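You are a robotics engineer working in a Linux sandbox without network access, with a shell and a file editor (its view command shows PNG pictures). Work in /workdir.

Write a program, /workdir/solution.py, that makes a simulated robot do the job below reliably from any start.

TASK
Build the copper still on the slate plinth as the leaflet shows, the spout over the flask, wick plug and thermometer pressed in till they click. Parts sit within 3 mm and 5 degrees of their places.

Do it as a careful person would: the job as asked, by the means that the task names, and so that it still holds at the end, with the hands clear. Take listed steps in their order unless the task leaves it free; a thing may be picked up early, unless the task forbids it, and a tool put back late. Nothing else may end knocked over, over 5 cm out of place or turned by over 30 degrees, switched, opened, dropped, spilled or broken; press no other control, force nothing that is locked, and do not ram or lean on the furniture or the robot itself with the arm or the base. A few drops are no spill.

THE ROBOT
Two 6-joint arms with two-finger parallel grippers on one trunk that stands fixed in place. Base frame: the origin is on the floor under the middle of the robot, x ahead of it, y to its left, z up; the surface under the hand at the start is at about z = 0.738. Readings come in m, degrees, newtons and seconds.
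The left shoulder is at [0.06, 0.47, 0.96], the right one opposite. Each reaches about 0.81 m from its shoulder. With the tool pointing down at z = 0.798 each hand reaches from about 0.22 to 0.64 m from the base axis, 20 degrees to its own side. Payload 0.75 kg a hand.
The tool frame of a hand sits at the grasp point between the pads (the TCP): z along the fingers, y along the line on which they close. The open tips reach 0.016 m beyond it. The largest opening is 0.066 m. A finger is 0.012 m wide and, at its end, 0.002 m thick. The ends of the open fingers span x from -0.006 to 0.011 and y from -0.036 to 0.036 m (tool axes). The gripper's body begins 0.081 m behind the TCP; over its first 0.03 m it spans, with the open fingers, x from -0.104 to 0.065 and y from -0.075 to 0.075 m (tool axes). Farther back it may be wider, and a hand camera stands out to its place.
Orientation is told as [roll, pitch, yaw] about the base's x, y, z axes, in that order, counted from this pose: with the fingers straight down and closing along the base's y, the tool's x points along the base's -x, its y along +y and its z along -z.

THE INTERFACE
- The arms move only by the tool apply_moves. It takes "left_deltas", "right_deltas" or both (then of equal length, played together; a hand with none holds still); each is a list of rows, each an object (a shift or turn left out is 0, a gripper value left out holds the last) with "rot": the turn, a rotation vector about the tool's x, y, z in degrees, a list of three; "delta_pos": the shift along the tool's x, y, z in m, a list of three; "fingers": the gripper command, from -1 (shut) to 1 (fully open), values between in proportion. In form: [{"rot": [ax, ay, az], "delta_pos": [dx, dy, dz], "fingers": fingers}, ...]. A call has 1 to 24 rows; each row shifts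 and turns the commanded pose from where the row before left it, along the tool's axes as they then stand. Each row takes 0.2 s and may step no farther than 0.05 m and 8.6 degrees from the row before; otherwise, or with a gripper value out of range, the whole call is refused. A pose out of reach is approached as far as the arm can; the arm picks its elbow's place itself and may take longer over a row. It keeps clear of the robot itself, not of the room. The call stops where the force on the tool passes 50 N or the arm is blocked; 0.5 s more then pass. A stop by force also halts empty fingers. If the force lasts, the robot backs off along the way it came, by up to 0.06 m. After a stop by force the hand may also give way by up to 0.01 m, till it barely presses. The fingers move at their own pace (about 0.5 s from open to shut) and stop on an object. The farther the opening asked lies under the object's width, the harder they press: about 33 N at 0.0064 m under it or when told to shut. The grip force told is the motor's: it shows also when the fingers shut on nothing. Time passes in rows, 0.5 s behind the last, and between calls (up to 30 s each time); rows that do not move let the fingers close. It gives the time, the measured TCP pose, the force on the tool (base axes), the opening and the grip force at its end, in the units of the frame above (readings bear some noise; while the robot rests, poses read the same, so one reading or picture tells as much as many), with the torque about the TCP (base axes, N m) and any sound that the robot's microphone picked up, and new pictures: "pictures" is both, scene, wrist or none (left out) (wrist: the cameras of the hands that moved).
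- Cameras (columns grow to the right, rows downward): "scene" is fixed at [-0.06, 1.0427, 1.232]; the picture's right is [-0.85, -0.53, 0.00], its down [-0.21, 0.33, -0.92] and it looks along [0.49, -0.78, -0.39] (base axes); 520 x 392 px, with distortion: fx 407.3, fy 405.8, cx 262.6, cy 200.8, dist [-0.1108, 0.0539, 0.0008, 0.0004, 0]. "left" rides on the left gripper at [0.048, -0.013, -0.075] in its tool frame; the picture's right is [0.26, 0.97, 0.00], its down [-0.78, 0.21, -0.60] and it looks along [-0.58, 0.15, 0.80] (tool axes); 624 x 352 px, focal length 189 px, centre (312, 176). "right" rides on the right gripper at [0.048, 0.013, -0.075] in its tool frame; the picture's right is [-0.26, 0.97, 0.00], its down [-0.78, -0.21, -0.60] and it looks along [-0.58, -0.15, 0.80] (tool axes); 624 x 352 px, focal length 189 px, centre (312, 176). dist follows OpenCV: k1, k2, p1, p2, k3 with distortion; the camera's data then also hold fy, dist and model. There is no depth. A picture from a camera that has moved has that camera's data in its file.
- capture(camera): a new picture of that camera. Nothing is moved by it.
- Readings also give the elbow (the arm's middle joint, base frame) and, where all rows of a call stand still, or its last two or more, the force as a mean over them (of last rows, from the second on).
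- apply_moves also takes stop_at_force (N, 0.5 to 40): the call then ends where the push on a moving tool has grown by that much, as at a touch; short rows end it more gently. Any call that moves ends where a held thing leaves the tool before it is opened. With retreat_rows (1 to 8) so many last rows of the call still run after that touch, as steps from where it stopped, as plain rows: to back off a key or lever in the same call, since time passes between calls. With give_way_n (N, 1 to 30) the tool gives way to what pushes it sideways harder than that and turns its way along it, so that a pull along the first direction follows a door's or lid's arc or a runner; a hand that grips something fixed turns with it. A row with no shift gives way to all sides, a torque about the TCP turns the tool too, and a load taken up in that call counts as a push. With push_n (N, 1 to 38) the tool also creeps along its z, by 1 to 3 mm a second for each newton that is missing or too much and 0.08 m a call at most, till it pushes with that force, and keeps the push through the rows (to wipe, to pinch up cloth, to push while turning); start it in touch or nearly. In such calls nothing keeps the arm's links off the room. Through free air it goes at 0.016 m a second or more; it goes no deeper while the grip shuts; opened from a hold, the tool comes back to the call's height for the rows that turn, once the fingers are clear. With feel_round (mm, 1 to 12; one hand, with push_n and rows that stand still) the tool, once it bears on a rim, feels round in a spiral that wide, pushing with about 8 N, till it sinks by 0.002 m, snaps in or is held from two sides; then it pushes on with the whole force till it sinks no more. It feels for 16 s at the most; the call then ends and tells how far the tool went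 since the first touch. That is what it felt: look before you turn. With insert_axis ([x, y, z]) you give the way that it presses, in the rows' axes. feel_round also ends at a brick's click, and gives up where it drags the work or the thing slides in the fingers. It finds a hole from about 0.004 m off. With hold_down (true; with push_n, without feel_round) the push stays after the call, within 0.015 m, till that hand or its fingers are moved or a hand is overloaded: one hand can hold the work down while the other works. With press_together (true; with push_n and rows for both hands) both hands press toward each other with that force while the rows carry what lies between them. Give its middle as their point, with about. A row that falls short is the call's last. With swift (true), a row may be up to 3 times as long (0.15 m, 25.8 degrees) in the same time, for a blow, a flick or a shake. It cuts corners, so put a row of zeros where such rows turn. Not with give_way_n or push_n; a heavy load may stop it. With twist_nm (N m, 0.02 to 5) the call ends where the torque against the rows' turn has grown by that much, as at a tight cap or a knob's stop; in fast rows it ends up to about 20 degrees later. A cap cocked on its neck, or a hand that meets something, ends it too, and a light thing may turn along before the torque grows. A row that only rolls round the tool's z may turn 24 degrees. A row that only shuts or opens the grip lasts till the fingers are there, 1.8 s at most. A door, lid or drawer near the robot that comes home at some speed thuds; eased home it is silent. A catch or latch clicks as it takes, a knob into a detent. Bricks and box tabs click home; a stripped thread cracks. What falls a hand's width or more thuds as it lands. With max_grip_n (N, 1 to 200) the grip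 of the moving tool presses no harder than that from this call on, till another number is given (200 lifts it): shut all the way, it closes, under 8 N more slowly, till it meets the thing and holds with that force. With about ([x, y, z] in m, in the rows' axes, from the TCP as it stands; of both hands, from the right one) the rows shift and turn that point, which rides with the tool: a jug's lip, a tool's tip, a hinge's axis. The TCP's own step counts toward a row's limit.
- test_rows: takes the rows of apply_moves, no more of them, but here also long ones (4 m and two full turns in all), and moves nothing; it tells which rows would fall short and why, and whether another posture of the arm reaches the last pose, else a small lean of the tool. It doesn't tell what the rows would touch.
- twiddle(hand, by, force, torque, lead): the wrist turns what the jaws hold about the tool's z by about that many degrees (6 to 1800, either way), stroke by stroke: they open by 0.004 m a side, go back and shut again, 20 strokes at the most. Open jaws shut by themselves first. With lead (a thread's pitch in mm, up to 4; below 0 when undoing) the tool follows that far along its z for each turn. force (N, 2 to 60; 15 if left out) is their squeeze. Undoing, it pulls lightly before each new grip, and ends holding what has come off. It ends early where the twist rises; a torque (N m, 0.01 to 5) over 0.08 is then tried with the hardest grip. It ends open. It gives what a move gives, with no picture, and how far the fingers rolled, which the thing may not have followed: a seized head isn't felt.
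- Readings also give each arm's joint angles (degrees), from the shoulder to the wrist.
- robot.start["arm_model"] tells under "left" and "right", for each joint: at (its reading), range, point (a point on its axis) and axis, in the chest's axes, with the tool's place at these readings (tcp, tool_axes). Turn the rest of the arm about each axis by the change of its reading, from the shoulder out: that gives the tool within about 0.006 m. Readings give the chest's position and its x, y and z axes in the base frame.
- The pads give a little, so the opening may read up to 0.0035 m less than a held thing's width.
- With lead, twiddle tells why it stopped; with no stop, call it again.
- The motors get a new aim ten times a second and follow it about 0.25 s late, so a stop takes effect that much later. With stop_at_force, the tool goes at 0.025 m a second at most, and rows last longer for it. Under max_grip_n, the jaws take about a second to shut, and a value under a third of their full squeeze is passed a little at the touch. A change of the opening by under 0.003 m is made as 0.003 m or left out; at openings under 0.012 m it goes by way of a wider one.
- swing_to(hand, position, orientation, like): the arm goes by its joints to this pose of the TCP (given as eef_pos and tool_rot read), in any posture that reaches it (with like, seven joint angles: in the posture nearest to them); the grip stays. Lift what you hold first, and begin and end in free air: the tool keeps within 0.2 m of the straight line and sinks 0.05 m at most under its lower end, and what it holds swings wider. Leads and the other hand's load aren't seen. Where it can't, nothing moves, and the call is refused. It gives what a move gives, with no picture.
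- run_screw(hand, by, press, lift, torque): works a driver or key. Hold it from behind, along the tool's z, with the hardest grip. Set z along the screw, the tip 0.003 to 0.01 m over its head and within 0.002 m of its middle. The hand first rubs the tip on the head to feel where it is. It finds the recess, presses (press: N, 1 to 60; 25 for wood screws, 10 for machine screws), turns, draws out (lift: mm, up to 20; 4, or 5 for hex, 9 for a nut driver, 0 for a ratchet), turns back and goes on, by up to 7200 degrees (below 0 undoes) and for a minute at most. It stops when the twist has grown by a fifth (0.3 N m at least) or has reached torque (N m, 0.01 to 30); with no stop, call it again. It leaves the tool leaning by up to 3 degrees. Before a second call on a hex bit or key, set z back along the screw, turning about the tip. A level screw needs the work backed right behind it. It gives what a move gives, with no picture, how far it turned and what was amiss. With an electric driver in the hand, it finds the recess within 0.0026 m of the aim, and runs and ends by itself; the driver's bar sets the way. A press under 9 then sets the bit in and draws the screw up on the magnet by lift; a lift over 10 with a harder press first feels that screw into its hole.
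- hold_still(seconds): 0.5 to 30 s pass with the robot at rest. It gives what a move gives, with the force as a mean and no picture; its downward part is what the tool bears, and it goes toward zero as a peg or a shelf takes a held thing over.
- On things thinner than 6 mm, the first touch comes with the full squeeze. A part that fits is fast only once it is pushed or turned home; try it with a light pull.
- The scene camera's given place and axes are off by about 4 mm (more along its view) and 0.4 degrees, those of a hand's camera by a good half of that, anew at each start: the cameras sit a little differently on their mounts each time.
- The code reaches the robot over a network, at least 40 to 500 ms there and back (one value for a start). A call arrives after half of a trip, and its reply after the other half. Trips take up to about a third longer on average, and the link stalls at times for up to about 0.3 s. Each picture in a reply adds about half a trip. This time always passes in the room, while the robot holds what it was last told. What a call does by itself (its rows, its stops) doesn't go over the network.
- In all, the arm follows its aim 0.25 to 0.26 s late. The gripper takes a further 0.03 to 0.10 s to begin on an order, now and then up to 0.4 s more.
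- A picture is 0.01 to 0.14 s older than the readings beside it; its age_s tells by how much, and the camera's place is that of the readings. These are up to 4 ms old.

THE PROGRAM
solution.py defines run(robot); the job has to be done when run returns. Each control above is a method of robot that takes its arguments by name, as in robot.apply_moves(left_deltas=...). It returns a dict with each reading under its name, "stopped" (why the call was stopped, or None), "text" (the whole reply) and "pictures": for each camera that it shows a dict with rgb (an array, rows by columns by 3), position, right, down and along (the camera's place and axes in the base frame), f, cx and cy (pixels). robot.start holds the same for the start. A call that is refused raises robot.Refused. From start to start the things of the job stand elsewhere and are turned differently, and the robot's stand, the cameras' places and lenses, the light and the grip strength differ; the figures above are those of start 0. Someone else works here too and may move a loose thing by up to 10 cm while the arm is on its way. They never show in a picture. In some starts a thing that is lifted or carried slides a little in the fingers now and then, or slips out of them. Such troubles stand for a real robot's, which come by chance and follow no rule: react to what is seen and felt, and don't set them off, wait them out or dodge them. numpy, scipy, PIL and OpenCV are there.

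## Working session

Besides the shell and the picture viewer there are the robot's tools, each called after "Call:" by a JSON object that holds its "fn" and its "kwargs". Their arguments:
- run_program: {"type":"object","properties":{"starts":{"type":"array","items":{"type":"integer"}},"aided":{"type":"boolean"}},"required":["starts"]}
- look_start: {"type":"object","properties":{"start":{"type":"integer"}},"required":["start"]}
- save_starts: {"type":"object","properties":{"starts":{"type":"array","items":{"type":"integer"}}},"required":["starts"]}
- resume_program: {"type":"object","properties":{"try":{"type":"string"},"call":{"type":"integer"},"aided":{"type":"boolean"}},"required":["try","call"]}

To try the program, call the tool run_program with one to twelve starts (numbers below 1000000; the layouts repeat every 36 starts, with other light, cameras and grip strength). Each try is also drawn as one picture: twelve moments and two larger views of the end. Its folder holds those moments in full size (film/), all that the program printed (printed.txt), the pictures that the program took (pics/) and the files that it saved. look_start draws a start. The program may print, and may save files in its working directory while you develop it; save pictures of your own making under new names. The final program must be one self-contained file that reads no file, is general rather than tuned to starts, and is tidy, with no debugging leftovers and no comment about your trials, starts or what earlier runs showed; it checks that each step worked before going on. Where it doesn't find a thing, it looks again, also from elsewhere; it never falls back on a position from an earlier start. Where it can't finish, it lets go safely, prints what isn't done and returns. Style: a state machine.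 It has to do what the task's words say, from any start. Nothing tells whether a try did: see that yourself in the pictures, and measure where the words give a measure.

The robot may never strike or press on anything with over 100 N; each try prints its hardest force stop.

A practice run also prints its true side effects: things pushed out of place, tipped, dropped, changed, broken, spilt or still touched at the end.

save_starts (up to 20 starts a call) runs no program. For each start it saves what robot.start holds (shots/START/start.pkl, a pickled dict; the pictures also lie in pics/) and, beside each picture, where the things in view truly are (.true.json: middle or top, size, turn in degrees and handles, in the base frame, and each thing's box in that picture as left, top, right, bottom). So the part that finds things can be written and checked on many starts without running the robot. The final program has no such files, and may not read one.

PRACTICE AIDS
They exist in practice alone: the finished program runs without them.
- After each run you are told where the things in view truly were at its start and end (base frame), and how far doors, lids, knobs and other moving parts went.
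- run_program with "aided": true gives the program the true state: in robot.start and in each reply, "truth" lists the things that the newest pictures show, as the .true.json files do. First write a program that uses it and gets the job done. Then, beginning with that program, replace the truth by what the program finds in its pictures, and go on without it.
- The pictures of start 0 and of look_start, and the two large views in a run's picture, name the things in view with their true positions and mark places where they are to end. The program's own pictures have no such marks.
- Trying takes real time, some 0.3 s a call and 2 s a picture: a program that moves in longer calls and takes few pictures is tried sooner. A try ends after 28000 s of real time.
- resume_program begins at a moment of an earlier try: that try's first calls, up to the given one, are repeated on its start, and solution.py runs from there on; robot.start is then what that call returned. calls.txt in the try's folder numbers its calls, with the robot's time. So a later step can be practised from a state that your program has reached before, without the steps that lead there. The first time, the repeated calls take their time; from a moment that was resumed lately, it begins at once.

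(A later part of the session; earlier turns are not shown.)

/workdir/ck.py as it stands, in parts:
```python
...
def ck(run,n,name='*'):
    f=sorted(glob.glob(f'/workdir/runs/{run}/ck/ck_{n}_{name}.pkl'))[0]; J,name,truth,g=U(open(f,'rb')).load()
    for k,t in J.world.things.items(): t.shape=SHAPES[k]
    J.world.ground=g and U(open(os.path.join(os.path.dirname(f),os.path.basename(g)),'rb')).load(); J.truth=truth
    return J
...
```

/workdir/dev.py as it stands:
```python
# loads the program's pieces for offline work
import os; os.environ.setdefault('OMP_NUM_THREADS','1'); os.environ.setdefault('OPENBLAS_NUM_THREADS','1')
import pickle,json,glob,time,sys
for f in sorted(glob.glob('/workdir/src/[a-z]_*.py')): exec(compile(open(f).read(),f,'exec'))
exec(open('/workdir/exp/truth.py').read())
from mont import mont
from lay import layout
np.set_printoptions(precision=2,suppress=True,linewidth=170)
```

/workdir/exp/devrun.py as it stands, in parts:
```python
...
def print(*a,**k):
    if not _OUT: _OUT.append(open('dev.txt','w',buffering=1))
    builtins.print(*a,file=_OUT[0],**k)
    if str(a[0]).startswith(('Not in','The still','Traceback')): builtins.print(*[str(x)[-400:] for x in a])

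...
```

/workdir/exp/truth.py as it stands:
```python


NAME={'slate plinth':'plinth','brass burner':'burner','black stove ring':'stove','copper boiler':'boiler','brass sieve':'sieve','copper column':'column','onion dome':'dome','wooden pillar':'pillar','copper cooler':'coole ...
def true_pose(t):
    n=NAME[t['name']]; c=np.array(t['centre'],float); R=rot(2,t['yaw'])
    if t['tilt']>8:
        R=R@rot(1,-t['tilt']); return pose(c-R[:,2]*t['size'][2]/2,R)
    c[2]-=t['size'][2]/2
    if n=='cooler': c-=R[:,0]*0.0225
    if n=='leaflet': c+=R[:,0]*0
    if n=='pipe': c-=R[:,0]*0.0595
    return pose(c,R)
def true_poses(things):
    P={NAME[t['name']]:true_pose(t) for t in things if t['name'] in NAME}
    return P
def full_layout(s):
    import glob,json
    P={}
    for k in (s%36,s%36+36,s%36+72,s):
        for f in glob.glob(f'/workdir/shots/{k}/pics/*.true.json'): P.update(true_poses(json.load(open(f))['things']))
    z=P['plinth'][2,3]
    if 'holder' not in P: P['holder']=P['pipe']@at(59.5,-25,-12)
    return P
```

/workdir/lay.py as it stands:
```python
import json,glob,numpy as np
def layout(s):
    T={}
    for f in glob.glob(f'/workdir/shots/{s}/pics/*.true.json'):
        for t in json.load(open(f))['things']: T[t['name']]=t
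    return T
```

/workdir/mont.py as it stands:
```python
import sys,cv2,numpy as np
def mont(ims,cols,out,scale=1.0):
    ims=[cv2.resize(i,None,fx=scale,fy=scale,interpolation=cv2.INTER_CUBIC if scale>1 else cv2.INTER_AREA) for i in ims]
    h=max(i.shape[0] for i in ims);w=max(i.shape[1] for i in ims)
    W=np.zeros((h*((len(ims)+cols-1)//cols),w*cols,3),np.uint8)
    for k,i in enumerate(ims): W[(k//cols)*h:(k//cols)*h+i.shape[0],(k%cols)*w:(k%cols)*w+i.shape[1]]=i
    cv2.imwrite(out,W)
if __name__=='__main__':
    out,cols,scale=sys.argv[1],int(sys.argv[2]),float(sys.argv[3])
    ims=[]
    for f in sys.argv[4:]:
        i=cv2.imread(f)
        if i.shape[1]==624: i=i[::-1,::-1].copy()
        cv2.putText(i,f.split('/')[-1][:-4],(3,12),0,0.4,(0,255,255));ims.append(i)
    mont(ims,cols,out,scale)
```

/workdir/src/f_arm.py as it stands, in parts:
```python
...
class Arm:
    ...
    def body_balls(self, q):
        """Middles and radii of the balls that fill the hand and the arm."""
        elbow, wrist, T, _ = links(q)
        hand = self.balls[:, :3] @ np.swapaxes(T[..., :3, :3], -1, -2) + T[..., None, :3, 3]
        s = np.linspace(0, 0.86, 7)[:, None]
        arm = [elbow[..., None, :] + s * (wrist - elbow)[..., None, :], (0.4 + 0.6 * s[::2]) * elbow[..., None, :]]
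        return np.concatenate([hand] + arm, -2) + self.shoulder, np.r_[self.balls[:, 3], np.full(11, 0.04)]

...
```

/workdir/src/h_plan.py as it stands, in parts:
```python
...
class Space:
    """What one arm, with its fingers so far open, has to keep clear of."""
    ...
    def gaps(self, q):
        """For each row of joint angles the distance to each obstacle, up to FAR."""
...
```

```bash
cd /workdir && cat src/i_*
```

```text
# ---------------------------------------------------------------- finding things

# How far each colour in a picture (columns) speaks for each colour of a thing (rows).
AKIN = np.array([[1, 0.3, 0, 0, 0.4, -0.3], [0, 1, 0, 0, 0.5, -0.3], [0, 0, 1, 0, 0, 0],
                 [0, 0, 0, 1, 0, 0], [0, -0.3, 0, 0.6, 0.6, -0.3]], np.float32)
CELL, CORNER, CELLS = np.array([0.004, 0.004, 0.007]), np.array([0.12, -0.7]), (200, 350, 17)


def disc(count):
    """Points of a grid, so many across, that fill the unit circle."""
    points = np.stack(np.meshgrid(*[np.linspace(-1, 1, count)] * 2), -1).reshape(-1, 2)
    return points[np.linalg.norm(points, axis=1) <= 1]


def distance_to(cells):
    return distance_transform_edt(~cells) * CELL[0] if cells.any() else np.ones(cells.shape)


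def hull_of(corners):
    """The cells of the table's map within the convex hull of the given ones."""
    outline = cv2.convexHull(np.round(corners[:, 1::-1]).astype(np.int32))
    return cv2.fillConvexPoly(np.zeros(CELLS[:2], np.uint8), outline, 1) > 0


def patches(cells):
    """The label of each cell's patch, and the extents and the area of each patch (m)."""
    _, labels, stats, _ = cv2.connectedComponentsWithStats(cells.astype(np.uint8))
    return labels, stats[:, 2:] * CELL[0] ** np.array([1, 1, 2])


def tints(view):
    """Redness, blueness and lightness of each pixel."""
    r, g, b = cv2.split(np.log(cv2.GaussianBlur(view.rgb.astype(np.float32), (0, 0), 0.7) + 8))
    return cv2.merge([r - g, b - g, (r + g + b) / 3])


def table_tints(view, floor):
    uv, seen = view.project(np.stack(np.meshgrid(np.arange(0.3, 0.66, 0.015), np.arange(-0.5, 0.5, 0.015), [floor]), -1))
    return view.look_up(tints(view), uv[seen])


def table_hue(views, floor):
    """The commonest redness and blueness where one camera's views show the table."""
    hues = np.vstack([table_tints(view, floor) for view in views])[:, :2]
    alike = cdist(hues[::8], hues) < 0.04
    return np.median(hues[alike[alike.sum(1).argmax()]], axis=0)


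def judge_colours(view, floor):
    """Gives the view maps of how well its pixels suit each colour, judged against the table's."""
    table = table_tints(view, floor)
    lights = table[np.linalg.norm(table[:, :2] - view.arm.hue, axis=1) < 0.06, 2]
    tint = tints(view)
    red, blue, light = cv2.split(tint - np.r_[view.arm.hue, np.median(lights if len(lights) > 20 else tint[view.clear > 3, 2])])
    grey = ramp(red, 0.36, 0.26) * ramp(blue, 0.035, 0.1)
    suits = {BROWN: ramp(red, 0.15, 0.3) * (0.4 + 0.6 * ramp(blue + red, -0.25, 0.05)),
             BRASS: ramp(red, 0.08, 0.16) * ramp(blue + 0.8 * red, 0.25, -0.1),
             BLACK: ramp(red, 0.4, 0.3) * ramp(light - 2 * blue, -0.4, -0.7),
             GREY: grey * ramp(light, -0.5, -0.25), WHITE: grey * ramp(light, 0.1, 0.45),
             TABLE: ramp(np.hypot(red, blue), 0.12, 0.07) * ramp(light, -1.0, -0.7) * (1 - grey ** 2)}
    view.colours = np.dstack([suits[colour] for colour in sorted(suits)]).astype(np.float16)


@lru_cache
def resting_poses(name):
    """The poses in which a thing stays put on a level top, with its weight over the origin; upright first."""
    shape, keyed = SHAPES[name], name in KEYED
    points = np.vstack([shape.points, shape.creases[:, :3]])
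    if keyed:
        z, a = np.linspace(-1, 1, 2000), np.arange(2000) * 2.39996
    else:
        z, a = -np.cos(np.radians(np.arange(181))), np.zeros(181)
    downs = np.c_[np.sqrt(1 - z * z) * np.cos(a), np.sqrt(1 - z * z) * np.sin(a), z]
    lowest = np.array([(points @ down).max() for down in downs])
    height = lowest - downs @ shape.weight
    stable = height <= [height[downs @ down > (0.93 if keyed else 0.995)].min() for down in downs]
    poses = [pose(lowest[k] * UP, turn_between(downs[k], -UP)) for k in np.flatnonzero(stable | (z == -1))]
    return [shifted(T, -apply(T, shape.weight) * [1, 1, 0]) for T in poses]


def spins_of(name, rest):
    """The turns about the upright in which a resting thing looks different."""
    return np.arange(0, 360, 8 if name in KEYED else 18 if abs(rest[2, 2]) < 0.98 else 360)


def onto_ground(world, spots):
    """Sets the spots on the table, or on the plinth or the holder's board where they lie over those."""
    spots[:, 2] = world.floor
    for tray in (world.things["plinth"], world.things["holder"]):
        if tray.known:
            top = tray.shape.solids[0].high
            spots[(np.abs(apply(inv(tray.T), spots)) < top + 0.002)[:, :2].all(1), 2] += top[2]
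    return spots


def nearest(views, body):
    """The views that show a body best."""
    points = apply(body.T, body.shape.points[::20])
    return sorted(views, key=lambda view: np.linalg.norm(view.camera[:3, 3] - body.middle) -
                  0.5 * view.project(points)[1].mean())[:4]


def support(body, views, others):
    """How well the views bear out the edges of a body."""
    matches = [m for m in (fit(view, body, scatter(1.5, 0.7), others) for view in views) if m]
    weights = np.sqrt([m.count for m in matches])
    return weights @ [m.merit for m in matches] / (weights.sum() + 3)


def slide(body, views, others):
    """Slides and spins a body a little, till its edges lie on those of the views."""
    shown = [(view, edges) for view in views for edges in [Edges(view, body, others, cell=1.8)] if len(edges) >= 15]
    step, pivot, spins = np.zeros(6), apply(body.T, body.shape.weight), len(spins_of(body.name, body.T))
    shift = 0.004 + 0.13 * body.shape.radius
    for reach, blur in ((1.0, 2 + (shift > 0.012)), (0.3, 1.2)) if shown else ():
        steps = step + RANDOM.uniform(-reach, reach, (int(shift * 3e4), 6)) * [shift, shift, 0, 0, 0, (spins > 1) * 5 / spins]
        step = steps[np.argmax(sum(scan(view, edges, steps, pivot, blur) for view, edges in shown))]
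    return body.at(nudged(body.T, step, pivot))


def cover(body, views, others):
    """Slides a body to where it covers most pixels of its own colours and fewest of others; small patches count more.

    Gives that balance, as a share of its bounding disc, and the body."""
    shape, scores = body.shape, []
    colours, share = np.array([solid.colour for solid in shape.solids]), np.bincount(shape.colour) / len(shape.colour)
    shifts = disc(9) @ np.eye(2, 3) * (0.004 + 0.05 * shape.radius)
    for view in views:
        eye = view.camera[:3, 3]
        rays = unit(body.middle - eye + shape.radius * disc(41) @ turn_between(UP, body.middle - eye)[:, :2].T)
        depths = shape.depths(apply(inv(body.T), eye), rays @ body.T[:3, :3])
        on = np.isfinite(depths.min(0))
        colour, points = colours[depths.argmin(0)[on]], eye + rays[on] * depths.min(0)[on, None]
        uv, seen = view.project(points + shifts[:, None])
        votes = np.minimum((view.look_up(view.colours, uv) * AKIN[colour]).sum(-1), 1) - 0.4
        scores.append((votes * seen) @ (~hidden(eye, points, others) / share[colour] ** 0.45) / len(rays))
    return np.max(scores, 1).mean() - 0.7 * np.mean(scores), body.at(shifted(body.T, shifts[np.sum(scores, 0).argmax()]))


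def orient(world, body, rests, views):
    """Of all ways in which a thing may rest at the body's place the one that the views bear out best, and how well."""
    others = world.bodies(world.things[body.name])
    spot = onto_ground(world, apply(body.T, [body.shape.weight]))[0]
    ways = [cover(body.at(pose(spot, R) @ rest), views, others) for rest in rests for R in rot(2, spins_of(body.name, rest))]
    ways = [(score, slide(way, views, others)) for score, way in sorted(ways, key=lambda way: -way[0])[:5]]
    ways = [(score, way, support(way, views, others)) for score, way in ways]
    return max(ways, key=lambda way: way[0] * 0.1 / body.shape.radius + way[2])[1:]


@dataclass
class Find:
    """A place where a thing may be."""
    contrast: float
    body: Body
    support: float

    @property
    def merit(self):
        return self.support * math.sqrt(self.contrast)


class Finder:
    """Looks for things all over the table, in a grid of the colours that several views give the room over it."""

    def __init__(self, world, views):
        self.world, self.views, self.origin = world, views, np.r_[CORNER, world.floor]
        total, self.empty = np.zeros(CELLS + (TABLE + 2,), np.float32), np.zeros(CELLS, bool)
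        for view in views:
            uv = np.stack(np.meshgrid(*map(np.arange, view.size)), -1)
            weight = np.minimum(view.rays(uv.reshape(-1, 2))[:, 2], 0).reshape(uv.shape[:2]) ** 2 * (view.clear > 3)
            layers = (np.dstack([view.colours, np.ones_like(weight)]) * weight[..., None]).astype(np.float32)
            lens = np.array([[view.f, 0, view.centre[0]], [0, view.f, view.centre[1]], [0, 0, 1]]) @ inv(view.camera)[:3]
            for level in range(CELLS[2]):
                plane = np.c_[[0, CELL[1], 0, 0], [CELL[0], 0, 0, 0], np.r_[self.origin + level * CELL * UP, 1]]
                shown = cv2.warpPerspective(layers, lens @ plane, CELLS[1::-1], flags=cv2.INTER_LINEAR | cv2.WARP_INVERSE_MAP)
                total[:, :, level] += shown
                self.empty[:, :, level] |= shown[..., TABLE] > np.maximum(0.7 * shown[..., -1], 0.12)
        total /= total[..., -1:] + 0.1
        total *= 1 - total[..., TABLE, None]
        self.colours = total
        self.bare = cv2.medianBlur(self.empty[..., 0].astype(np.uint8), 3) > 0
        labels, sizes = patches(self.bare)
        self.top = hull_of(np.vstack([np.argwhere(labels == 1 + sizes[1:, 2].argmax()), CELLS[:2]]))

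    def colours_at(self, points, colours):
        cells = np.clip(np.round((points - self.origin) / CELL).astype(np.int32), 0, np.array(CELLS) - 1)
        return self.colours[cells[..., 0], cells[..., 1], cells[..., 2], colours]

    def covered(self, margin):
        """The cells of the table within the margin of a known thing."""
        hulls = [hull_of((apply(body.T, body.shape.points) - self.origin) / CELL) for body in self.world.bodies()]
        return distance_to(np.any(hulls + [self.bare & False], axis=0)) <= margin

    def spots(self, shape):
        """Places that have some of the shape's main colour, and how well what is round them suits a loose thing."""
        colour, size, plinth = np.bincount(shape.colour).argmax(), shape.radius, self.world.things["plinth"]
        main, covered = self.colours[:, :, :5, colour].max(2), self.covered(0.008)
        wide = distance_to(distance_to(self.bare | covered) > size + 0.02) < size + 0.012
        likely = (cv2.GaussianBlur(main, (0, 0), 0.4 * size / CELL[0]) > 0.04) & ~wide & (distance_to(self.top) < 0.03)
        odds = np.ones(CELLS[:2])
        if size < 0.02:
            labels, sizes = patches(self.top & ~self.bare & ~covered)
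            odds[distance_to((labels > 0) & (sizes[labels, :2].max(-1) > 3 * size + 0.04)) < 0.008] = 0.45
        if colour == GREY and size < 0.05:
            odds -= 0.8 * ramp(cv2.GaussianBlur(main * ~covered, (0, 0), 0.05 / CELL[0]), 0.12, 0.35)
        stride = 1 + (size > 0.03) + (size > 0.1)
        cells = stride * np.argwhere(likely[::stride, ::stride, None])
        spots, odds = onto_ground(self.world, self.origin + cells * CELL), odds[cells[:, 0], cells[:, 1]]
        if plinth.known:
            odds[plinth.shape.distance(apply(inv(plinth.T), spots), -1.0) < 0.005] *= 0.6
        return spots, odds

    def guesses(self, thing, rest, count):
        """Poses like rest at which the thing's colours are on it but not round it, with that contrast."""
        shape, (spots, odds), spins = thing.shape, self.spots(thing.shape), spins_of(thing.name, rest)
        inner, outer = (apply(rest, shape.points + off * shape.normals) for off in (-1.5 * MM, 7 * MM + 0.08 * shape.radius))
        weight = (outer[:, 2] > 0) & (((shape.points - shape.middle) * shape.normals).sum(1) > 0)
        weight = weight / (np.bincount(shape.colour, weight)[shape.colour] + 1) ** 0.7
        k = np.searchsorted(np.cumsum(weight), (np.arange(64) + RANDOM.random(64)) / 64 * weight.sum())
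        score = np.stack([(self.colours_at(spots[:, None] + inner[k] @ R.T, shape.colour[k]) -
                           self.colours_at(spots[:, None] + outer[k] @ R.T, shape.colour[k])).mean(1)
                          for R in rot(2, spins)], 1) * odds[:, None]
        while count and score.max(initial=0) > 0.04:
            i, j = np.unravel_index(np.argmax(score), score.shape)
            contrast, body = score[i, j], thing.body.at(pose(spots[i], rot(2, spins[j])) @ rest)
            score[np.linalg.norm(spots - spots[i], axis=1) < max(0.02, 0.5 * shape.radius)] = 0
            if not any(overlap(body, other) for other in self.world.bodies(thing)):
                count -= 1
                yield contrast, body

    def finds(self, thing, rests):
        """The places where the thing may rest in one of these ways, the likeliest first."""
        others, finds = self.world.bodies(thing), []
        for rest in rests:
            for contrast, guess in self.guesses(thing, rest, 5):
                views = nearest(self.views, guess)
                body = slide(guess, views, others)
                finds.append(Find(contrast, body, support(body, views, others)))
        finds.sort(key=lambda find: -find.merit)
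        finds = [find for i, find in enumerate(finds)
                 if all(np.linalg.norm(find.body.middle - better.body.middle) > 0.02 for better in finds[:i])][:3]
        if thing.name in KEYED:
            for find in finds:
                find.body, find.support = orient(self.world, find.body, rests, nearest(self.views, find.body))
        return sorted(finds, key=lambda find: -find.merit)


def overlap(body, other):
    if other.name not in ("plinth", "holder", "pipe") and np.linalg.norm(other.middle - body.middle) < 0.025:
        return True
    return np.mean(other.shape.distance(apply(inv(other.T) @ body.T, body.shape.points[::5]), 3 * MM) < MM) > 0.3


def anchor(world, views):
    """Finds the plinth in the views of an arm whose errors are not known yet, and ties the arm to it."""
    plinth, tries = world.things["plinth"], []
    guesses = [plinth.body] if plinth.known else [
        guess.at(guess.T @ pose(rotation=R)) for _, guess in Finder(world, views).guesses(plinth, np.eye(4), 2)
        for R in rot(2, [0, 180])]
    for view in views:
        with world.recall(view) as arm:
            for guess in guesses:
                if view.project(apply(guess.T, guess.shape.points[::20]))[1].mean() > 0.45:
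                    match = fit(view, guess, world.doubt(plinth, arm.camera, guess.middle) + scatter(12, 0.2, 1, 4))
                    tries += [(match.merit * min(match.count / 300, 1) ** 0.5, view, guess, match)] if match else []
    merit, best, guess, match = max(tries, key=lambda each: each[0], default=(0, None, None, None))
    if merit < 0.38:
        return False
    if not plinth.known:
        world.put(plinth, guess.T, scatter(40, 0.02, 0.1, 20))
    with world.recall(best) as arm:
        world.tie(plinth, arm.camera, match.body.T, guess.middle, match.covariance + scatter(3, 1))
    world.review(sorted(views, key=lambda view: np.linalg.norm(view.q - best.q)))
    return True


class Ground:
    """Where the table is open, and how far any point is from the clutter that stands on the rest of it."""

    def __init__(self, finder):
        clear = (finder.bare | finder.covered(0.025)) & finder.top
        self.origin, self.room = finder.origin, distance_to(~clear)
        labels, sizes = patches(cv2.morphologyEx((finder.top & ~clear).astype(np.uint8), cv2.MORPH_OPEN, np.ones((4, 4), np.uint8)))
        clutter = (labels > 0) & (sizes[labels, 2] > 0.002)
        tall = distance_to(distance_to(finder.empty[..., -1] | ~clutter) > 0.04) < 0.06
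        rows = np.arange(CELLS[0])[:, None]
        depth = (rows - np.maximum.accumulate(rows * ~clutter)) * CELL[0]
        self.height = clutter * np.minimum(0.03 + 1.8 * depth, np.where(tall, 0.28, 0.105))
        self.height[:, -2:] = 0.2
        self.gaps = distance_transform_edt(self.height[::2, ::2, None] <= np.arange(48) * 2 * CELL[0]) * 2 * CELL[0]

    def room_at(self, points):
        """How far the open table reaches round each point."""
        return self.room[tuple(np.clip(np.round((points - self.origin) / CELL), 0, np.array(CELLS) - 1).astype(int).T[:2])]

    def distance(self, points):
        cells = np.round((points - self.origin) / (2 * CELL[0]))
        return self.gaps[tuple(np.clip(cells, 0, np.array(self.gaps.shape) - 1).astype(int).T)] - CELL[0]
```

```bash
cd /workdir && cat src/a_* | grep -n "^def \|^[A-Z]" ; sed -n '/^@dataclass/,$p' src/c_*; cat build.py; cat t16.py; cat ck.py; cat t12.py; cat pall.sh
```

```text
17:MM = 1e-3
18:UP = np.array([0.0, 0.0, 1.0])
23:def unit(v):
28:def wrap(degrees):
32:def ramp(x, low, high):
36:def pose(position=(0, 0, 0), rotation=None):
44:def rot(axis, degrees):
56:def turn(rotvec):
60:def rotvec(R):
64:def turn_between(a, b):
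73:def angle_between(a, b):
77:def heading(v):
81:def upright(T):
85:def inv(T):
89:def apply(T, points):
93:def shifted(T, offset):
97:def nudged(T, step, pivot):
103:def blend(start, end, share):
@dataclass
class Step:
    """One step of the leaflet: where a part goes and how it is held."""
    name: str
    base: str               # the part that it sits on
    seat: np.ndarray        # its pose on that part
    depth: float            # how far it goes down into its seat
    over: float             # how far it goes down past other parts before that
    width: float            # its width where it is gripped
    band: float             # the height at which it is gripped
    reach: float            # how far the finger tips go past that place
    brim: float             # the highest place at which it can be gripped
    keyed: bool = False     # its turn about the upright matters
    head: float = 0.0       # of a plug that clicks in: the height at which it is pressed
    play: float = 16.0      # by how much the open fingers are wider than it
    risk: float = 0.0       # what the planner charges for this grip
    endwise: bool = False   # the fingers close along its axis

    @property
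    def clicks(self):
        return self.head > 0

    def sparing(self):
        """The same step with a grip that needs less room."""
        return replace(self, band=self.brim, reach=3, play=8, risk=4.0)

    def kinds(self):
        """The step with each of its grips; a lying plug can also be fetched by its ends."""
        length = SHAPES[self.name].high[2] / MM
        by_ends = replace(self, width=length, band=length / 2, reach=5, play=12, risk=5.0, endwise=True)
        return [self, self.sparing()] + [by_ends] * self.clicks


STEPS = [
    Step("burner", "plinth", at(BURNER_RING, 0, SLAB), 7, 0, 42, 15, 4, 15.5),
    Step("flask", "plinth", at(FLASK_RING, 0, SLAB), 7, 0, 23, 54, 9, 57),
    Step("pillar", "plinth", at(PILLAR_RING, 0, SLAB), 7, 0, 52, 76, 12, 78),
    Step("wick", "burner", at(z=20), 8, 0, 19, 15.3, 4, 14.8, head=18.6, play=11),
    Step("stove", "plinth", at(BURNER_RING, 0, SLAB), 7, 39, 60, 51, 12, 54),
    Step("boiler", "stove", at(z=50), 8, 0, 52, 71, 8, 76),
    Step("sieve", "boiler", at(z=60), 20, 0, 12, 29, 8, 31),
    Step("column", "boiler", at(z=70), 10, 15, 52, 38, 14, 46),
    Step("dome", "column", at(z=40), 10, 0, 18, 58, 6, 60),
    Step("cooler", "pillar", at(z=74.2), 8, 0, 60, 66, 14, 75, keyed=True),
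    Step("coil", "cooler", at(z=10.5), 72.5, 0, 18, 86, 8, 90),
    Step("pipe", "dome", at(z=10), 12, 0, 18, 76, 6, 78, keyed=True),
    Step("thermometer", "pipe", at(z=69.5), 12.5, 0, 32, 20.5, 9, 21.5, head=26.7),
]
ORDER = {step.name: number for number, step in enumerate(STEPS)}
# The plinth can be towed by any of its rings; here the seat is that ring's place.
TOWS = [Step("plinth", "table", at(x), 0, 0, width, 27, 2.5, 27, keyed=True)
        for x, width in ((BURNER_RING, 51), (PILLAR_RING, 56.6), (FLASK_RING, 50.6))]
import sys,glob
src=''.join(open(f).read() for f in sorted(glob.glob('/workdir/src/[a-z]_*.py')))
if sys.argv[1]!='final':
    src+=open('/workdir/exp/truth.py').read()+open('/workdir/exp/devrun.py').read().replace('#DEVOPTS','\n'.join(sys.argv[2:]))
open('/workdir/solution.py','w').write(src)
from t12 import *
from ck import ck,ST
def why(W,st,T,rise):
    th=W.things[st.name]; bs=W.bodies(th)+[th.body.at(T)]; o=[]
    for arm in W.arms:
        sp=Space(W,arm,open_for(st),bs); names=['floor','platf','ground']+[b.name for b in bs]; tools=levelled(st,T,arm)@grips(st)
        c,_=rate(sp,tools,rise)
        if np.isfinite(c).any():
            f=np.isfinite(c).any(2)
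            o.append(arm.hand[0]+f'ok{c.min():.0f}:'+(','.join(map(str,PITCHES[f.any(1)])) if not st.keyed else ' '.join(f'{p}{sorted(TURNS[r].tolist())}'.replace(' ','') for p,r in zip(PITCHES,f) if r.any() and p>=0))); continue
        q=arm.solve(tools); k=np.isfinite(strain(arm,q))
        if not k.any(): o.append(arm.hand[0]+('-' if not np.isfinite(q).all(-1).any() else 'strain')); continue
        g=sp.gaps(q[k]); i=g.min(1).argmax(); o.append(f'{arm.hand[0]}{k.sum()}:{names[g[i].argmin()]}{g[i].min()*1e3:.0f}')
    return ' '.join(o)
def diag(W,st):
    st=st.sparing()
    return f'{st.name} {W.things[st.name].T[:3,3]} PICK {why(W,st,W.things[st.name].T,pick_rise(st))}\n  PLACE {why(W,st,seat_pose(W,st),seat_rise(st))}'
if __name__=='__main__':
  for a in sys.argv[1:]:
    if 'start' in a:
        J=ck(*a.split(':')); st=next(s for s in STEPS if not J.world.things[s.name].built); print(a,diag(J.world,st)); continue
    s,ns=a.split(':'); W=mk(int(s)); pl=W.things['plinth']; leg=plan_tow(W,pl.T)
    if leg: W.put(pl,W.table.T@leg.goal,scatter(1,1))
    for st in STEPS:
        if st.name[:4] in ns.split(','): print(s,'leaflet' in W.ground.L,diag(W,st))
        W.put(W.things[st.name],seat_pose(W,st),scatter(1,1))
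from ov import *
import types
class U(pickle.Unpickler):
    def find_class(s,m,n): return globals()[n] if n in('Job','World','Arm','Thing','Step','Leg','Ground','Body','Shape','Lathe','Block') else super().find_class(m,n)
def ck(run,n,name='*'):
    f=sorted(glob.glob(f'/workdir/runs/{run}/ck/ck_{n}_{name}.pkl'))[0]; J,name,truth,g=U(open(f,'rb')).load()
    for k,t in J.world.things.items(): t.shape=SHAPES[k]
    J.world.ground=g and U(open(os.path.join(os.path.dirname(f),os.path.basename(g)),'rb')).load(); J.truth=truth
    return J
ST={s.name:s for s in STEPS}
def gmap(W):
    G=W.ground; im=np.dstack([G.room*0,np.minimum(G.room*4000,120),G.height*850]).astype(np.uint8)
    for b in W.bodies():
        c=np.round((apply(b.T,b.shape.points)-G.origin)/CELL).astype(int); im[c[:,0],c[:,1]]=255,200,200
    return im[::-1,::-1].copy()
if __name__=='__main__':
    mont([label(gmap(ck(*a.split(':')).world),a) for a in sys.argv[1:]],3,'v/o.png',1.4)
from dev import *
class R:
    def __init__(s,k): s.start=pickle.load(open(f'shots/{k}/start.pkl','rb'))
class FakeGround:
    def __init__(s,k,W):
        s.L=layout(k); t=s.L.get('leaflet')
        if t is None:
            c=s.L.get('knurled spindle',dict(centre=[.38,.55,0]))['centre']; t=dict(centre=[c[0]+.315,c[1]-.16,0],yaw=-90)
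        s.T=inv(pose([*t['centre'][:2],W.floor],rot(2,t['yaw']+90)))
        s.ymin=min(b.middle[1] for b in W.bodies())-.04; s.ymax=max(b.middle[1] for b in W.bodies())+.05; s.xmax=max(apply(b.T,b.shape.points)[:,0].max() for b in W.bodies())
        s.xmin=min(apply(b.T,b.shape.points)[:,0].min() for b in W.bodies())
    def distance(s,p):
        l=apply(s.T,p); return np.maximum(box_distance(l,np.array([-.085,-.21,0]),np.array([.1,.21,.28])),(l[:,2]-.03-1.8*(l[:,0]+.085))/2.06)
    def room_at(s,p): return np.min([s.distance(p),p[:,1]-s.ymin,s.ymax-p[:,1],p[:,0]-min(s.xmin,.21),max(s.xmax,.66)-p[:,0]],axis=0)
def mk(s):
    W=World(R(s)); P=full_layout(s); W.table.local[2,3]=P['plinth'][2,3]
    for n,T in P.items(): W.put(W.things[n],T,scatter(1,1))
    W.ground=FakeGround(s,W)
    return W
def tell(leg):
    p=180-math.degrees(math.atan2(leg.grip[:3,:3][2,0]*-1,leg.grip[2,2]))
    return f'{leg.arm.hand[0].upper()}{"s" if leg.step.play<10 else "e"*leg.step.endwise}{wrap(p):.0f}({leg.cost:.0f})'
def rings(W): return (cdist(apply(W.things['plinth'].T,[t.seat[:3,3] for t in TOWS])[:,:2],[a.shoulder[:2] for a in W.arms]).min(1)*100).round().astype(int)
if __name__=='__main__':
  for s in map(int,sys.argv[1:]):
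    W=mk(s); out=[]; t0=time.time(); pl=W.things['plinth']
    home=pl.T
    while (leg:=plan_tow(W,home)): pl.moved=True; a=rings(W); h=heading(pl.T[:3,0]); W.put(pl,W.table.T@leg.goal,scatter(1,1)); out.append(f'TOW{a}{rings(W)}{wrap(heading(pl.T[:3,0])-h):.0f}@{leg.step.seat[0,3]*1e3:.0f}'+tell(leg))
    for st in STEPS:
        th=W.things[st.name]; o=''; big=0
        for other in in_the_way(W,st):
            try: leg=plan(W,other,True); W.put(W.things[other.name],leg.onto.T@leg.goal,scatter(1,1)); out.append(f'[{st.name[:4]}:ASIDE {other.name[:4]} {tell(leg)}]')
            except Trouble: out.append(f'[{st.name[:4]}:no aside {other.name[:4]}]')
        for k in range(3):
            try: leg=plan(W,st)
            except Trouble: o+='FAIL'; break
            o+=tell(leg); big=max(big,leg.cost+5*(leg.step.play<10))
            if leg.final: break
            W.put(th,leg.onto.T@leg.goal,scatter(1,1)); o+='H'*(leg.onto.name=='holder')
        W.put(th,seat_pose(W,st),scatter(1,1)); th.built=True
        if big>9 or 'FAIL' in o or (st.name=='pipe' and k): out.append(f'{st.name[:4]}:{o}')
    print(s,' '.join(out),f'{time.time()-t0:.0f}s',flush=True)
#!/bin/bash
(python $1 $(seq 0 17) > o1.txt 2>&1 &  python $1 $(seq 18 35) > o2.txt 2>&1; wait); cat o1.txt o2.txt
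```

```bash
cd /workdir && grep -n "TROUBLE\|REFUSED" runs/024_start41/dev.txt | head -8 | cut -c1-260; cat lg.py | head -30; cat exp/devrun.py
```

```text
518:TROUBLE 687 lift the right arm fell short (stopped in row 5 (right hand): the held thing left the tool; the commanded pose is now the measured one)
673:  REFUSED swing_to it found no way there; nothing moved
674:TROUBLE 844 inspect the left arm could not swing (it found no way there; nothing moved)
678:  REFUSED swing_to it found no way there; nothing moved
679:TROUBLE 846 survey the left arm could not swing (it found no way there; nothing moved)
683:  REFUSED swing_to it found no way there; nothing moved
685:  REFUSED swing_to it found no way there; nothing moved
import pickle,sys
L=pickle.load(open(f'runs/{sys.argv[1]}/log.pkl','rb')); h=dict(l='left',r='right')[sys.argv[2]]
for n,name,k,r in L:
    if any(int(a.split('-')[0])<=n<=int(a.split('-')[-1]) for a in sys.argv[4:]) and name!='capture':
        t=[x for x in r.get('truth') or [] if sys.argv[3] in x['name']]
        print(n,len(k.get(h+'_deltas',[])),*[f'{c*1e3:.1f}' for c in r[h+'_eef_pos']],'rot',*[round(c) for c in r[h+'_tool_rot']],'F',*[round(c) for c in r[h+'_ft_force']],'w',round(r[h+'_grip_width']*1e3,1),*([*[round(c*1e3) for c in t[0]['centre']],t[0]['yaw'],'t',t[0]['tilt']] if t else []))


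# ======================= development wrapper
import pickle, time, os, json, traceback
np.set_printoptions(precision=1, suppress=True, linewidth=170)
DEV=dict(aided=True, resume=None, stop=None)
#DEVOPTS
import builtins
_OUT=[]
def print(*a,**k):
    if not _OUT: _OUT.append(open('dev.txt','w',buffering=1))
    builtins.print(*a,file=_OUT[0],**k)
    if str(a[0]).startswith(('Not in','The still','Traceback')): builtins.print(*[str(x)[-400:] for x in a])

def overlay(view, bodies, k=2):
    im=cv2.resize((255*(view.rgb[:,:,::-1]/255.)**.75).astype(np.uint8),None,fx=k,fy=k,interpolation=cv2.INTER_CUBIC)
    for b in bodies:
        e=Edges(view,b,[o for o in bodies if o is not b]); s=e.support(view)
        for (x,y),q in zip((e.uv+.5)*k-.5,s): cv2.circle(im,(int(round(x)),int(round(y))),0,(255,255,0) if q>.4 else (255,0,255),-1)
    return im[::-1,::-1].copy()

class Logged:
    def __init__(s, robot):
        s.r=robot; s.start=robot.start; s.Refused=robot.Refused; s.log=[]; s.n=0; s.truth={}; s.fresh={}; s.pic=None; s.t=0; s.centres={}
        s.see(robot.start)
    def see(s,r):
        if r.get('truth'):
            s.fresh=true_poses(r['truth']); s.truth.update(s.fresh); s.raw=r['truth']; s.centres.update({NAME[t['name']]:t['centre'] for t in s.raw if t['name'] in NAME})
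    def __getattr__(s, name):
        if name.startswith('__'): raise AttributeError(name)
        def f(**k):
            try: r=getattr(s.r,name)(**k)
            except s.Refused as e: print('  REFUSED',name,str(e)[:300]); raise
            s.n+=1; s.t=r.get('time_s',s.t)
            if k.get('pictures'): s.see(r); s.pic=r['pictures']['left' if 'left_deltas' in k else 'right']
            if r.get('stopped') or 'out of reach' in r['text']: print('  STOPPED',s.n,r.get('stopped'),[l for l in r['text'].split('\n') if 'reach' in l])
            snd=[l for l in r['text'].split('\n') if 'sound' in l.lower() or 'heard' in l.lower() or 'click' in l.lower() or 'thud' in l.lower()]
            if snd: print('  SOUND',s.n,snd)
            s.log.append((s.n,name,k,{a:b for a,b in r.items() if a!='pictures'})); return r
        return f

LOOKS=[]; NOTES=[]
_fit=fit
def fit(view,body,*a,**k):
    m=_fit(view,body,*a,**k)
    if len(NOTES)<60: NOTES.append((body.name,None if m is None else (round(float(m.support),2),m.count,round(m.surprise))))
    return m
_look=World.look
def look(self,arm,slack=None):
    NOTES.clear(); t0=time.process_time(); view,seen=_look(self,arm,slack); R=self.robot; t1=time.process_time()
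    LOOKS.append(dict(n=R.n,hand=arm.hand,pic=R.pic,camera=view.camera,clear=(view.clear>0),bodies={b.name:b.T for b in self.bodies()},truth=dict(R.fresh),raw=getattr(R,'raw',None),state=STATE[0],q=[a.q for a in self.arms],opening=[a.opening for a in self.arms],tools=[a.T for a in self.arms],mounts=[a.camera.local for a in self.arms],floor=self.table.T[2,3],step=JOB[0].step and JOB[0].step.name))
    l=LOOKS.pop(); l['clear']=cv2.imencode('.png',l['clear'].astype(np.uint8))[1]; l['pic']=dict(l['pic'],rgb=cv2.imencode('.png',l['pic']['rgb'])[1]); os.makedirs('looks',exist_ok=True); pickle.dump(l,open(f'looks/{R.n:04d}.pkl','wb'))
    j=JOB[0]; focus=[j.step.name,j.step.base] if j.step else []
    o=' '.join(f'{n[:4]}{m}' for n,m in NOTES if n in focus or (m and m[0]<.3 and m[1]>50))
    if j.step and j.step.name in R.fresh:
        ref='plinth' if STATE[0] in('approach','grasp','lift') else j.step.base
        if ref in R.truth:
            e=(j.part.T[:3,3]-self.things[ref].T[:3,3])-(R.truth[j.step.name][:3,3]-R.truth[ref][:3,3]); o+=f' | err vs {ref[:4]} {e*1e3}'
        o+=f" tilt {angle_between(j.part.T[:3,2],UP):.1f}/{[t['tilt'] for t in R.raw if NAME.get(t['name'])==j.step.name]}"
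    print(f'   look {R.n} {arm.hand[0]} {t1-t0:.1f}s',o.replace(', ',','))
    return view,seen
World.look=look
_settle=Arm.settle
def settle(self,goal,point,*a,**k):
    n=self.robot.n; r=_settle(self,goal,point,*a,**k); m=self.miss(goal,apply(self.T,point)); print(f'   settle {self.robot.n-n}x',m[:3]*1e3,np.degrees(m[3:])); return r
Arm.settle=settle
_line=Arm.line
def line(self,goal,pace=.5,learn=True):
    _line(self,goal,pace,learn)
    if not learn: m=self.miss(goal,self.T[:3,3]); print(f'   line {self.robot.n} at',JOB[0].offset() if self.load else np.r_[m[:3]*1e3,np.degrees(m[3:])],f'behind {-m[2]*1e3:.1f}','F',self.wrench[:3])
Arm.line=line
_push=Arm.push
def push(self,force,point,anchor):
    r=_push(self,force,point,anchor); print(f'   push {self.robot.n} at',JOB[0].offset() if self.load else (self.T[:3,3]-anchor[:3,3])*1e3,f'F {self.bearing():.1f} {self.wrench[2]}'); return r
Arm.push=push
OFF=lambda a: JOB[0].offset() if a.load else (apply(a.T,[.0036,0,.016])-apply(JOB[0].part.T,[0,0,JOB[0].step.head*MM]))/MM
_sink=Arm.sink; _command=Arm.command; TRACE=[]
def command(self,aims,pace=1.):
    r=_command(self,aims,pace)
    if TRACE: TRACE.append('%.1f,%.1f,%.1f(o%.2f F%.1f)'%(*OFF(self),self.aim[1]-self.q[1]-self.lead[0,1],self.bearing()))
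    return r
Arm.command=command
def sink(self,point,drop):
    TRACE.append('%.1f,%.1f,%.1f(F%.1f)'%(*OFF(self),self.bearing()))
    try: r=_sink(self,point,drop); print(f'   sink {self.robot.n} {r}',*TRACE); return r
    finally: TRACE.clear()
Arm.sink=sink
_travel=Arm.travel
def travel(self,route):
    _travel(self,route); print(f'   travel {self.hand[0]} {len(route)} ->',np.round(self.angles),'off',self.angles-route[-1])
Arm.travel=travel
_stray=World.stray
def stray(self,thing,views):
    r=_stray(self,thing,views)
    if r is not None: print('   stray',thing.name,(r.T[:3,3]-thing.T[:3,3])*1e3,round(angle_between(r.T[:3,2],thing.T[:3,2])))
    if STATE[0]!='check': return r
    R=self.robot; st=JOB[0].step
    if st.name in R.fresh and st.base in R.truth and (not JOB[0].leg or JOB[0].leg.final): print('   true seat',st.name[:4],[t['tilt'] for t in R.raw if NAME.get(t['name'])==st.name],(R.truth[st.name][:3,3]-R.truth[st.base][:3,3])@R.truth['plinth'][:3,:3]*1e3-st.seat[:3,3]*1e3,'pl',(apply(inv(R.truth['plinth']),R.truth[st.name][:3,3])-(inv(self.things['plinth'].T)@drawn_place(self,st))[:3,3])*1e3,'est',(thing.T[:3,3]-drawn_place(self,st)[:3,3])@R.truth['plinth'][:3,:3]*1e3)
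    return r
World.stray=stray
STATE=['']; JOB=[None]; GROUND=[None,None]

_picture=World.picture
def picture(self,arm):
    v=_picture(self,arm); R=self.robot; v.n=R.n
    if STATE[0]=='survey':
        os.makedirs('sv',exist_ok=True); pickle.dump(dict(n=R.n,hand=arm.hand,q=[a.q for a in self.arms],opening=[a.opening for a in self.arms],pic=dict(R.pic,rgb=cv2.imencode('.png',R.pic['rgb'])[1]),truth=getattr(R,'raw',None)),open(f'sv/{R.n:04d}.pkl','wb'))
    return v
World.picture=picture
def star(W,b):
    R=W.robot
    if b.name not in R.centres or 'plinth' not in R.truth: return ''
    d=np.linalg.norm(apply(W.things['plinth'].T@inv(R.truth['plinth']),R.centres[b.name])-b.middle)
    return f'*{d*1e3:.0f}mm' if d<.03 else ''
def told(W,f): return f'{f.contrast*100:.0f},{f.support*100:.0f}@{f.body.middle[0]*100:.0f},{f.body.middle[1]*100:.0f}t{angle_between(f.body.T[:3,2],UP):.0f}'+star(W,f.body)
FINDS=[]
_finds=Finder.finds
def finds(self,thing,rests):
    r=_finds(self,thing,rests); FINDS.extend(r); return r
Finder.finds=finds
_locate=Job.locate
def locate(self,finder,thing):
    FINDS.clear(); t0=time.process_time(); r=_locate(self,finder,thing)
    print('   find',thing.name,'YES' if thing.known else 'no',star(self.world,thing.body) if thing.known else '',*[told(self.world,f) for f in FINDS],f'{time.process_time()-t0:.0f}s'); return r
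Job.locate=locate
_review=World.review
def review(self,views):
    r=_review(self,views); print('   review',len(views),[t.name for t in r]); return r
World.review=review
def run(robot):
    R=Logged(robot)
    import sys,types; m=types.ModuleType(__name__); m.__dict__.update(globals()); sys.modules[__name__]=m
    if DEV['resume']:
        job,name,R.truth,g=pickle.load(open(DEV['resume'],'rb')); job.world.robot=R; job.world.ground=g and pickle.load(open(os.path.join(os.path.dirname(DEV['resume']),os.path.basename(g)),'rb'))
        for n,t in job.world.things.items(): t.shape=SHAPES[n]
        for a in job.world.arms: a.robot=R
        R.n=int(DEV['resume'].split('ck_')[1].split('_')[0])
    else: job=Job(R); name='begin'
    JOB[0]=job
    os.makedirs('ck',exist_ok=True); t0=time.time()
    try:
        state=getattr(job,name)
        while state:
            name=state.__name__.replace('aided_',''); STATE[0]=name
            print(f"{name} {job.step.name if job.step else ''} call {R.n} t={R.t:.0f} real={time.time()-t0:.0f}"+(f' {job.leg.arm.hand} onto={job.leg.onto.name} risk={job.step.risk:.0f} cost={job.leg.cost:.1f} q={np.round(job.leg.pick)}' if name=='approach' else ''))
            job.world.robot=None
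            for a in job.world.arms: a.robot=None
            for t in job.world.things.values(): t.shape=None
            views,job.views,lead,job.lead,ground,job.world.ground=job.views,[],job.lead,None,job.world.ground,None
            if ground is not GROUND[0]: GROUND[:]=[ground,os.path.abspath(f'ck/ground_{R.n}.pkl')]; pickle.dump(ground,open(GROUND[1],'wb'))
            try: pickle.dump((job,name,R.truth,GROUND[1]),open(f'ck/ck_{R.n}_{name}.pkl','wb'))
            except Exception as e: print('no ck',e)
            job.views,job.lead,job.world.ground=views,lead,ground
            for n,t in job.world.things.items(): t.shape=SHAPES[n]
            job.world.robot=R
            for a in job.world.arms: a.robot=R
            if DEV['stop'] and job.step and (job.step.name,name)==tuple(DEV['stop']): break
            try: state=state()
            except Trouble as t: print('TROUBLE',R.n,name,t); state=job.recover
    except Exception: print(traceback.format_exc())
    finally:
        pickle.dump(R.log,open('log.pkl','wb'))
```

```bash
cd /workdir && sed -n 660,676p runs/024_start41/dev.txt | cut -c1-330; cat > z.py <<'EOF'
from dev import *
L=pickle.load(open('runs/024_start41/log.pkl','rb'))
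for n,name,k,r in L:
    if 840<=n<=846:
        print(n,name,np.round(r['left_joint angles']),r['left_eef_pos'],r['left_tool_rot'],r['stopped'])
q=np.array([23,-21,150,0,50,80.])
EOF
python z.py; cat dev.py | head -20
```

```text
search pipe call 838 t=1527 real=1442
   find pipe no  24,31@19,50t0 25,30@19,48t0 24,23@31,51t0 27,23@51,60t95 34,19@31,71t95 27,21@29,64t95 12s
   find thermometer YES *6mm 18,47@38,-45t90*6mm 23,21@48,6t90 14,22@50,68t49 3s
   review 29 []
search pipe call 838 t=1527 real=1463
   find pipe no  24,32@19,48t0 29,22@33,50t0 22,21@20,43t0 31,27@28,57t95 31,20@39,56t92 29,18@28,69t92 13s
inspect pipe call 838 t=1527 real=1478
   travel r 1 -> [  0. -46. 125.  -1.  70.  -0.] off [ 0.1 -0.9  0.  -0.6  0.3 -0.1]
   travel l 1 -> [ -6.  -2. 136.   4.  72.   2.] off [-1.5  0.4 -0.7  0.8 -0.3 -0.9]
   look 841 l 0.1s  | err vs dome [ 23.5 110.9  23.1] tilt 0.8/[94]
   travel l 1 -> [ 23. -21. 150. -12.  64.  81.] off [-2.2  1.8 -0.8 -0.8  0.3 -4.7]
   look 843 l 0.1s  | err vs dome [ 23.4 110.9  23.1] tilt 0.8/[94]
  STOPPED 844 None ["left hand out of reach, approached as far as the arm can: row 3 (row 3: the arm would meet the robot's body; short by 0.007 m and 5.0 degrees)"]
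  REFUSED swing_to it found no way there; nothing moved
TROUBLE 844 inspect the left arm could not swing (it found no way there; nothing moved)
recover pipe call 844 t=1569 real=1496
survey pipe call 844 t=1569 real=1496
840 apply_moves [  6.  -2.   0. 136.  -4.  72.  -1.] [0.2342, 0.4637, 0.8743] [2.3, 26.8, -9.0] None
841 apply_moves [  6.  -2.   0. 136.  -4.  73.  -1.] [0.2332, 0.4639, 0.8744] [2.3, 27.0, -9.0] None
842 apply_moves [-24. -21.   0. 150.  12.  64. -80.] [0.2001, 0.4904, 0.8792] [-15.5, -6.6, -48.8] None
843 apply_moves [-24. -21.   0. 150.  12.  64. -80.] [0.2001, 0.4904, 0.8791] [-15.5, -6.6, -48.9] None
844 apply_moves [-20. -21.   0. 150.  11.  64. -73.] [0.1977, 0.4855, 0.8791] [-15.8, -3.9, -46.5] None
845 apply_moves [-20. -21.   0. 150.  11.  64. -73.] [0.1976, 0.4855, 0.8791] [-15.8, -3.9, -46.5] None
846 apply_moves [-20. -21.   0. 150.  10.  64. -73.] [0.1972, 0.4856, 0.8788] [-15.7, -3.4, -46.9] None
# loads the program's pieces for offline work
import os; os.environ.setdefault('OMP_NUM_THREADS','1'); os.environ.setdefault('OPENBLAS_NUM_THREADS','1')
import pickle,json,glob,time,sys
for f in sorted(glob.glob('/workdir/src/[a-z]_*.py')): exec(compile(open(f).read(),f,'exec'))
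exec(open('/workdir/exp/truth.py').read())
from mont import mont
from lay import layout
np.set_printoptions(precision=2,suppress=True,linewidth=170)
```

```bash
cd /workdir && cat > z.py <<'EOF'
from ck import *
J=ck('024_start41',844); W=J.world; a=W.arms[0]
sp=Space(W,a,a.opening,[])
print(a.q,a.bias,sp.gaps(a.angles[None])*1e3, sp.gaps(a.q[None])*1e3)
m,r=a.body_balls(a.q); print(np.c_[m-a.shoulder,r]*1e3)
# closest approach to the shoulder axis in all logs
import glob
best=[]
for f in glob.glob('runs/02[1-4]*/log.pkl')+glob.glob('runs/019*/log.pkl'):
    L=pickle.load(open(f,'rb'))
    for h,s in(('left',-1),('right',1)):
        q=np.array([np.array(r[h+'_joint angles'])[[0,1,3,4,5,6]]*[s,1,1,s,1,s] for n,name,k,r in L if h+'_joint angles' in r])
        A=W.arms[h=='right']; m,r=A.body_balls(q); m=m[:,:11]-A.shoulder; r=r[:11]
        d=np.hypot(np.hypot(m[...,0],m[...,1]),np.maximum(m[...,2]-.0,0))-r
        i=d.min(1).argmin(); best.append((round(d.min()*1e3),f[5:16],h[0],np.round(q[i]).tolist(),int(d[i].argmin())))
for b in sorted(best)[:8]: print(b)
EOF
python z.py
```

```text
[ 20.39 -21.07 150.54 -10.72  64.2   73.29] [-0.08  0.19 -0.72  0.28 -0.12  0.86] [[30. 30. 30.]] [[30. 30. 30.]]
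[[210.33 -15.29  34.87  33.  ]
 [184.76   7.69  22.9   22.  ]
 [103.61  65.33  -0.14  14.  ]
 [116.81  51.81   2.1    8.  ]
 [183.9   66.91   0.15  30.  ]
 [163.3   48.11   8.07  30.  ]
 [141.98  28.66  16.27  30.  ]
 [121.37   9.86  24.19  30.  ]
 [158.48  47.34  48.63  36.  ]
 [163.86  55.59  82.22  34.  ]
 [168.47  62.66 111.01  36.  ]
 [-48.63 -18.08 301.51  40.  ]
 [-17.52  -6.51 274.18  40.  ]
 [ 13.59   5.05 246.84  40.  ]
 [ 44.71  16.62 219.51  40.  ]
 [ 75.82  28.19 192.18  40.  ]
 [106.94  39.75 164.84  40.  ]
 [138.05  51.32 137.51  40.  ]
 [-19.45  -7.23 120.6   40.  ]
 [-27.82 -10.34 172.46  40.  ]
 [-36.18 -13.45 224.32  40.  ]
 [-44.55 -16.56 276.18  40.  ]]
(85, '024_start41', 'l', [63.0, -37.0, 152.0, -9.0, 64.0, 80.0], 7)
(110, '019_start11', 'r', [-2.0, -8.0, 150.0, -5.0, 52.0, 1.0], 2)
(128, '024_start37', 'l', [-39.0, 3.0, 148.0, -11.0, 36.0, 149.0], 0)
(132, '024_start41', 'r', [3.0, 1.0, 146.0, 43.0, 65.0, 32.0], 4)
(146, '024_start40', 'r', [24.0, -12.0, 146.0, 1.0, 46.0, -2.0], 2)
(147, '019_start1/', 'r', [6.0, -28.0, 137.0, 4.0, 73.0, -12.0], 2)
(148, '019_start8/', 'r', [9.0, -28.0, 136.0, -2.0, 73.0, -10.0], 2)
(148, '021_start46', 'l', [-8.0, -6.0, 145.0, 14.0, 51.0, 28.0], 2)
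```

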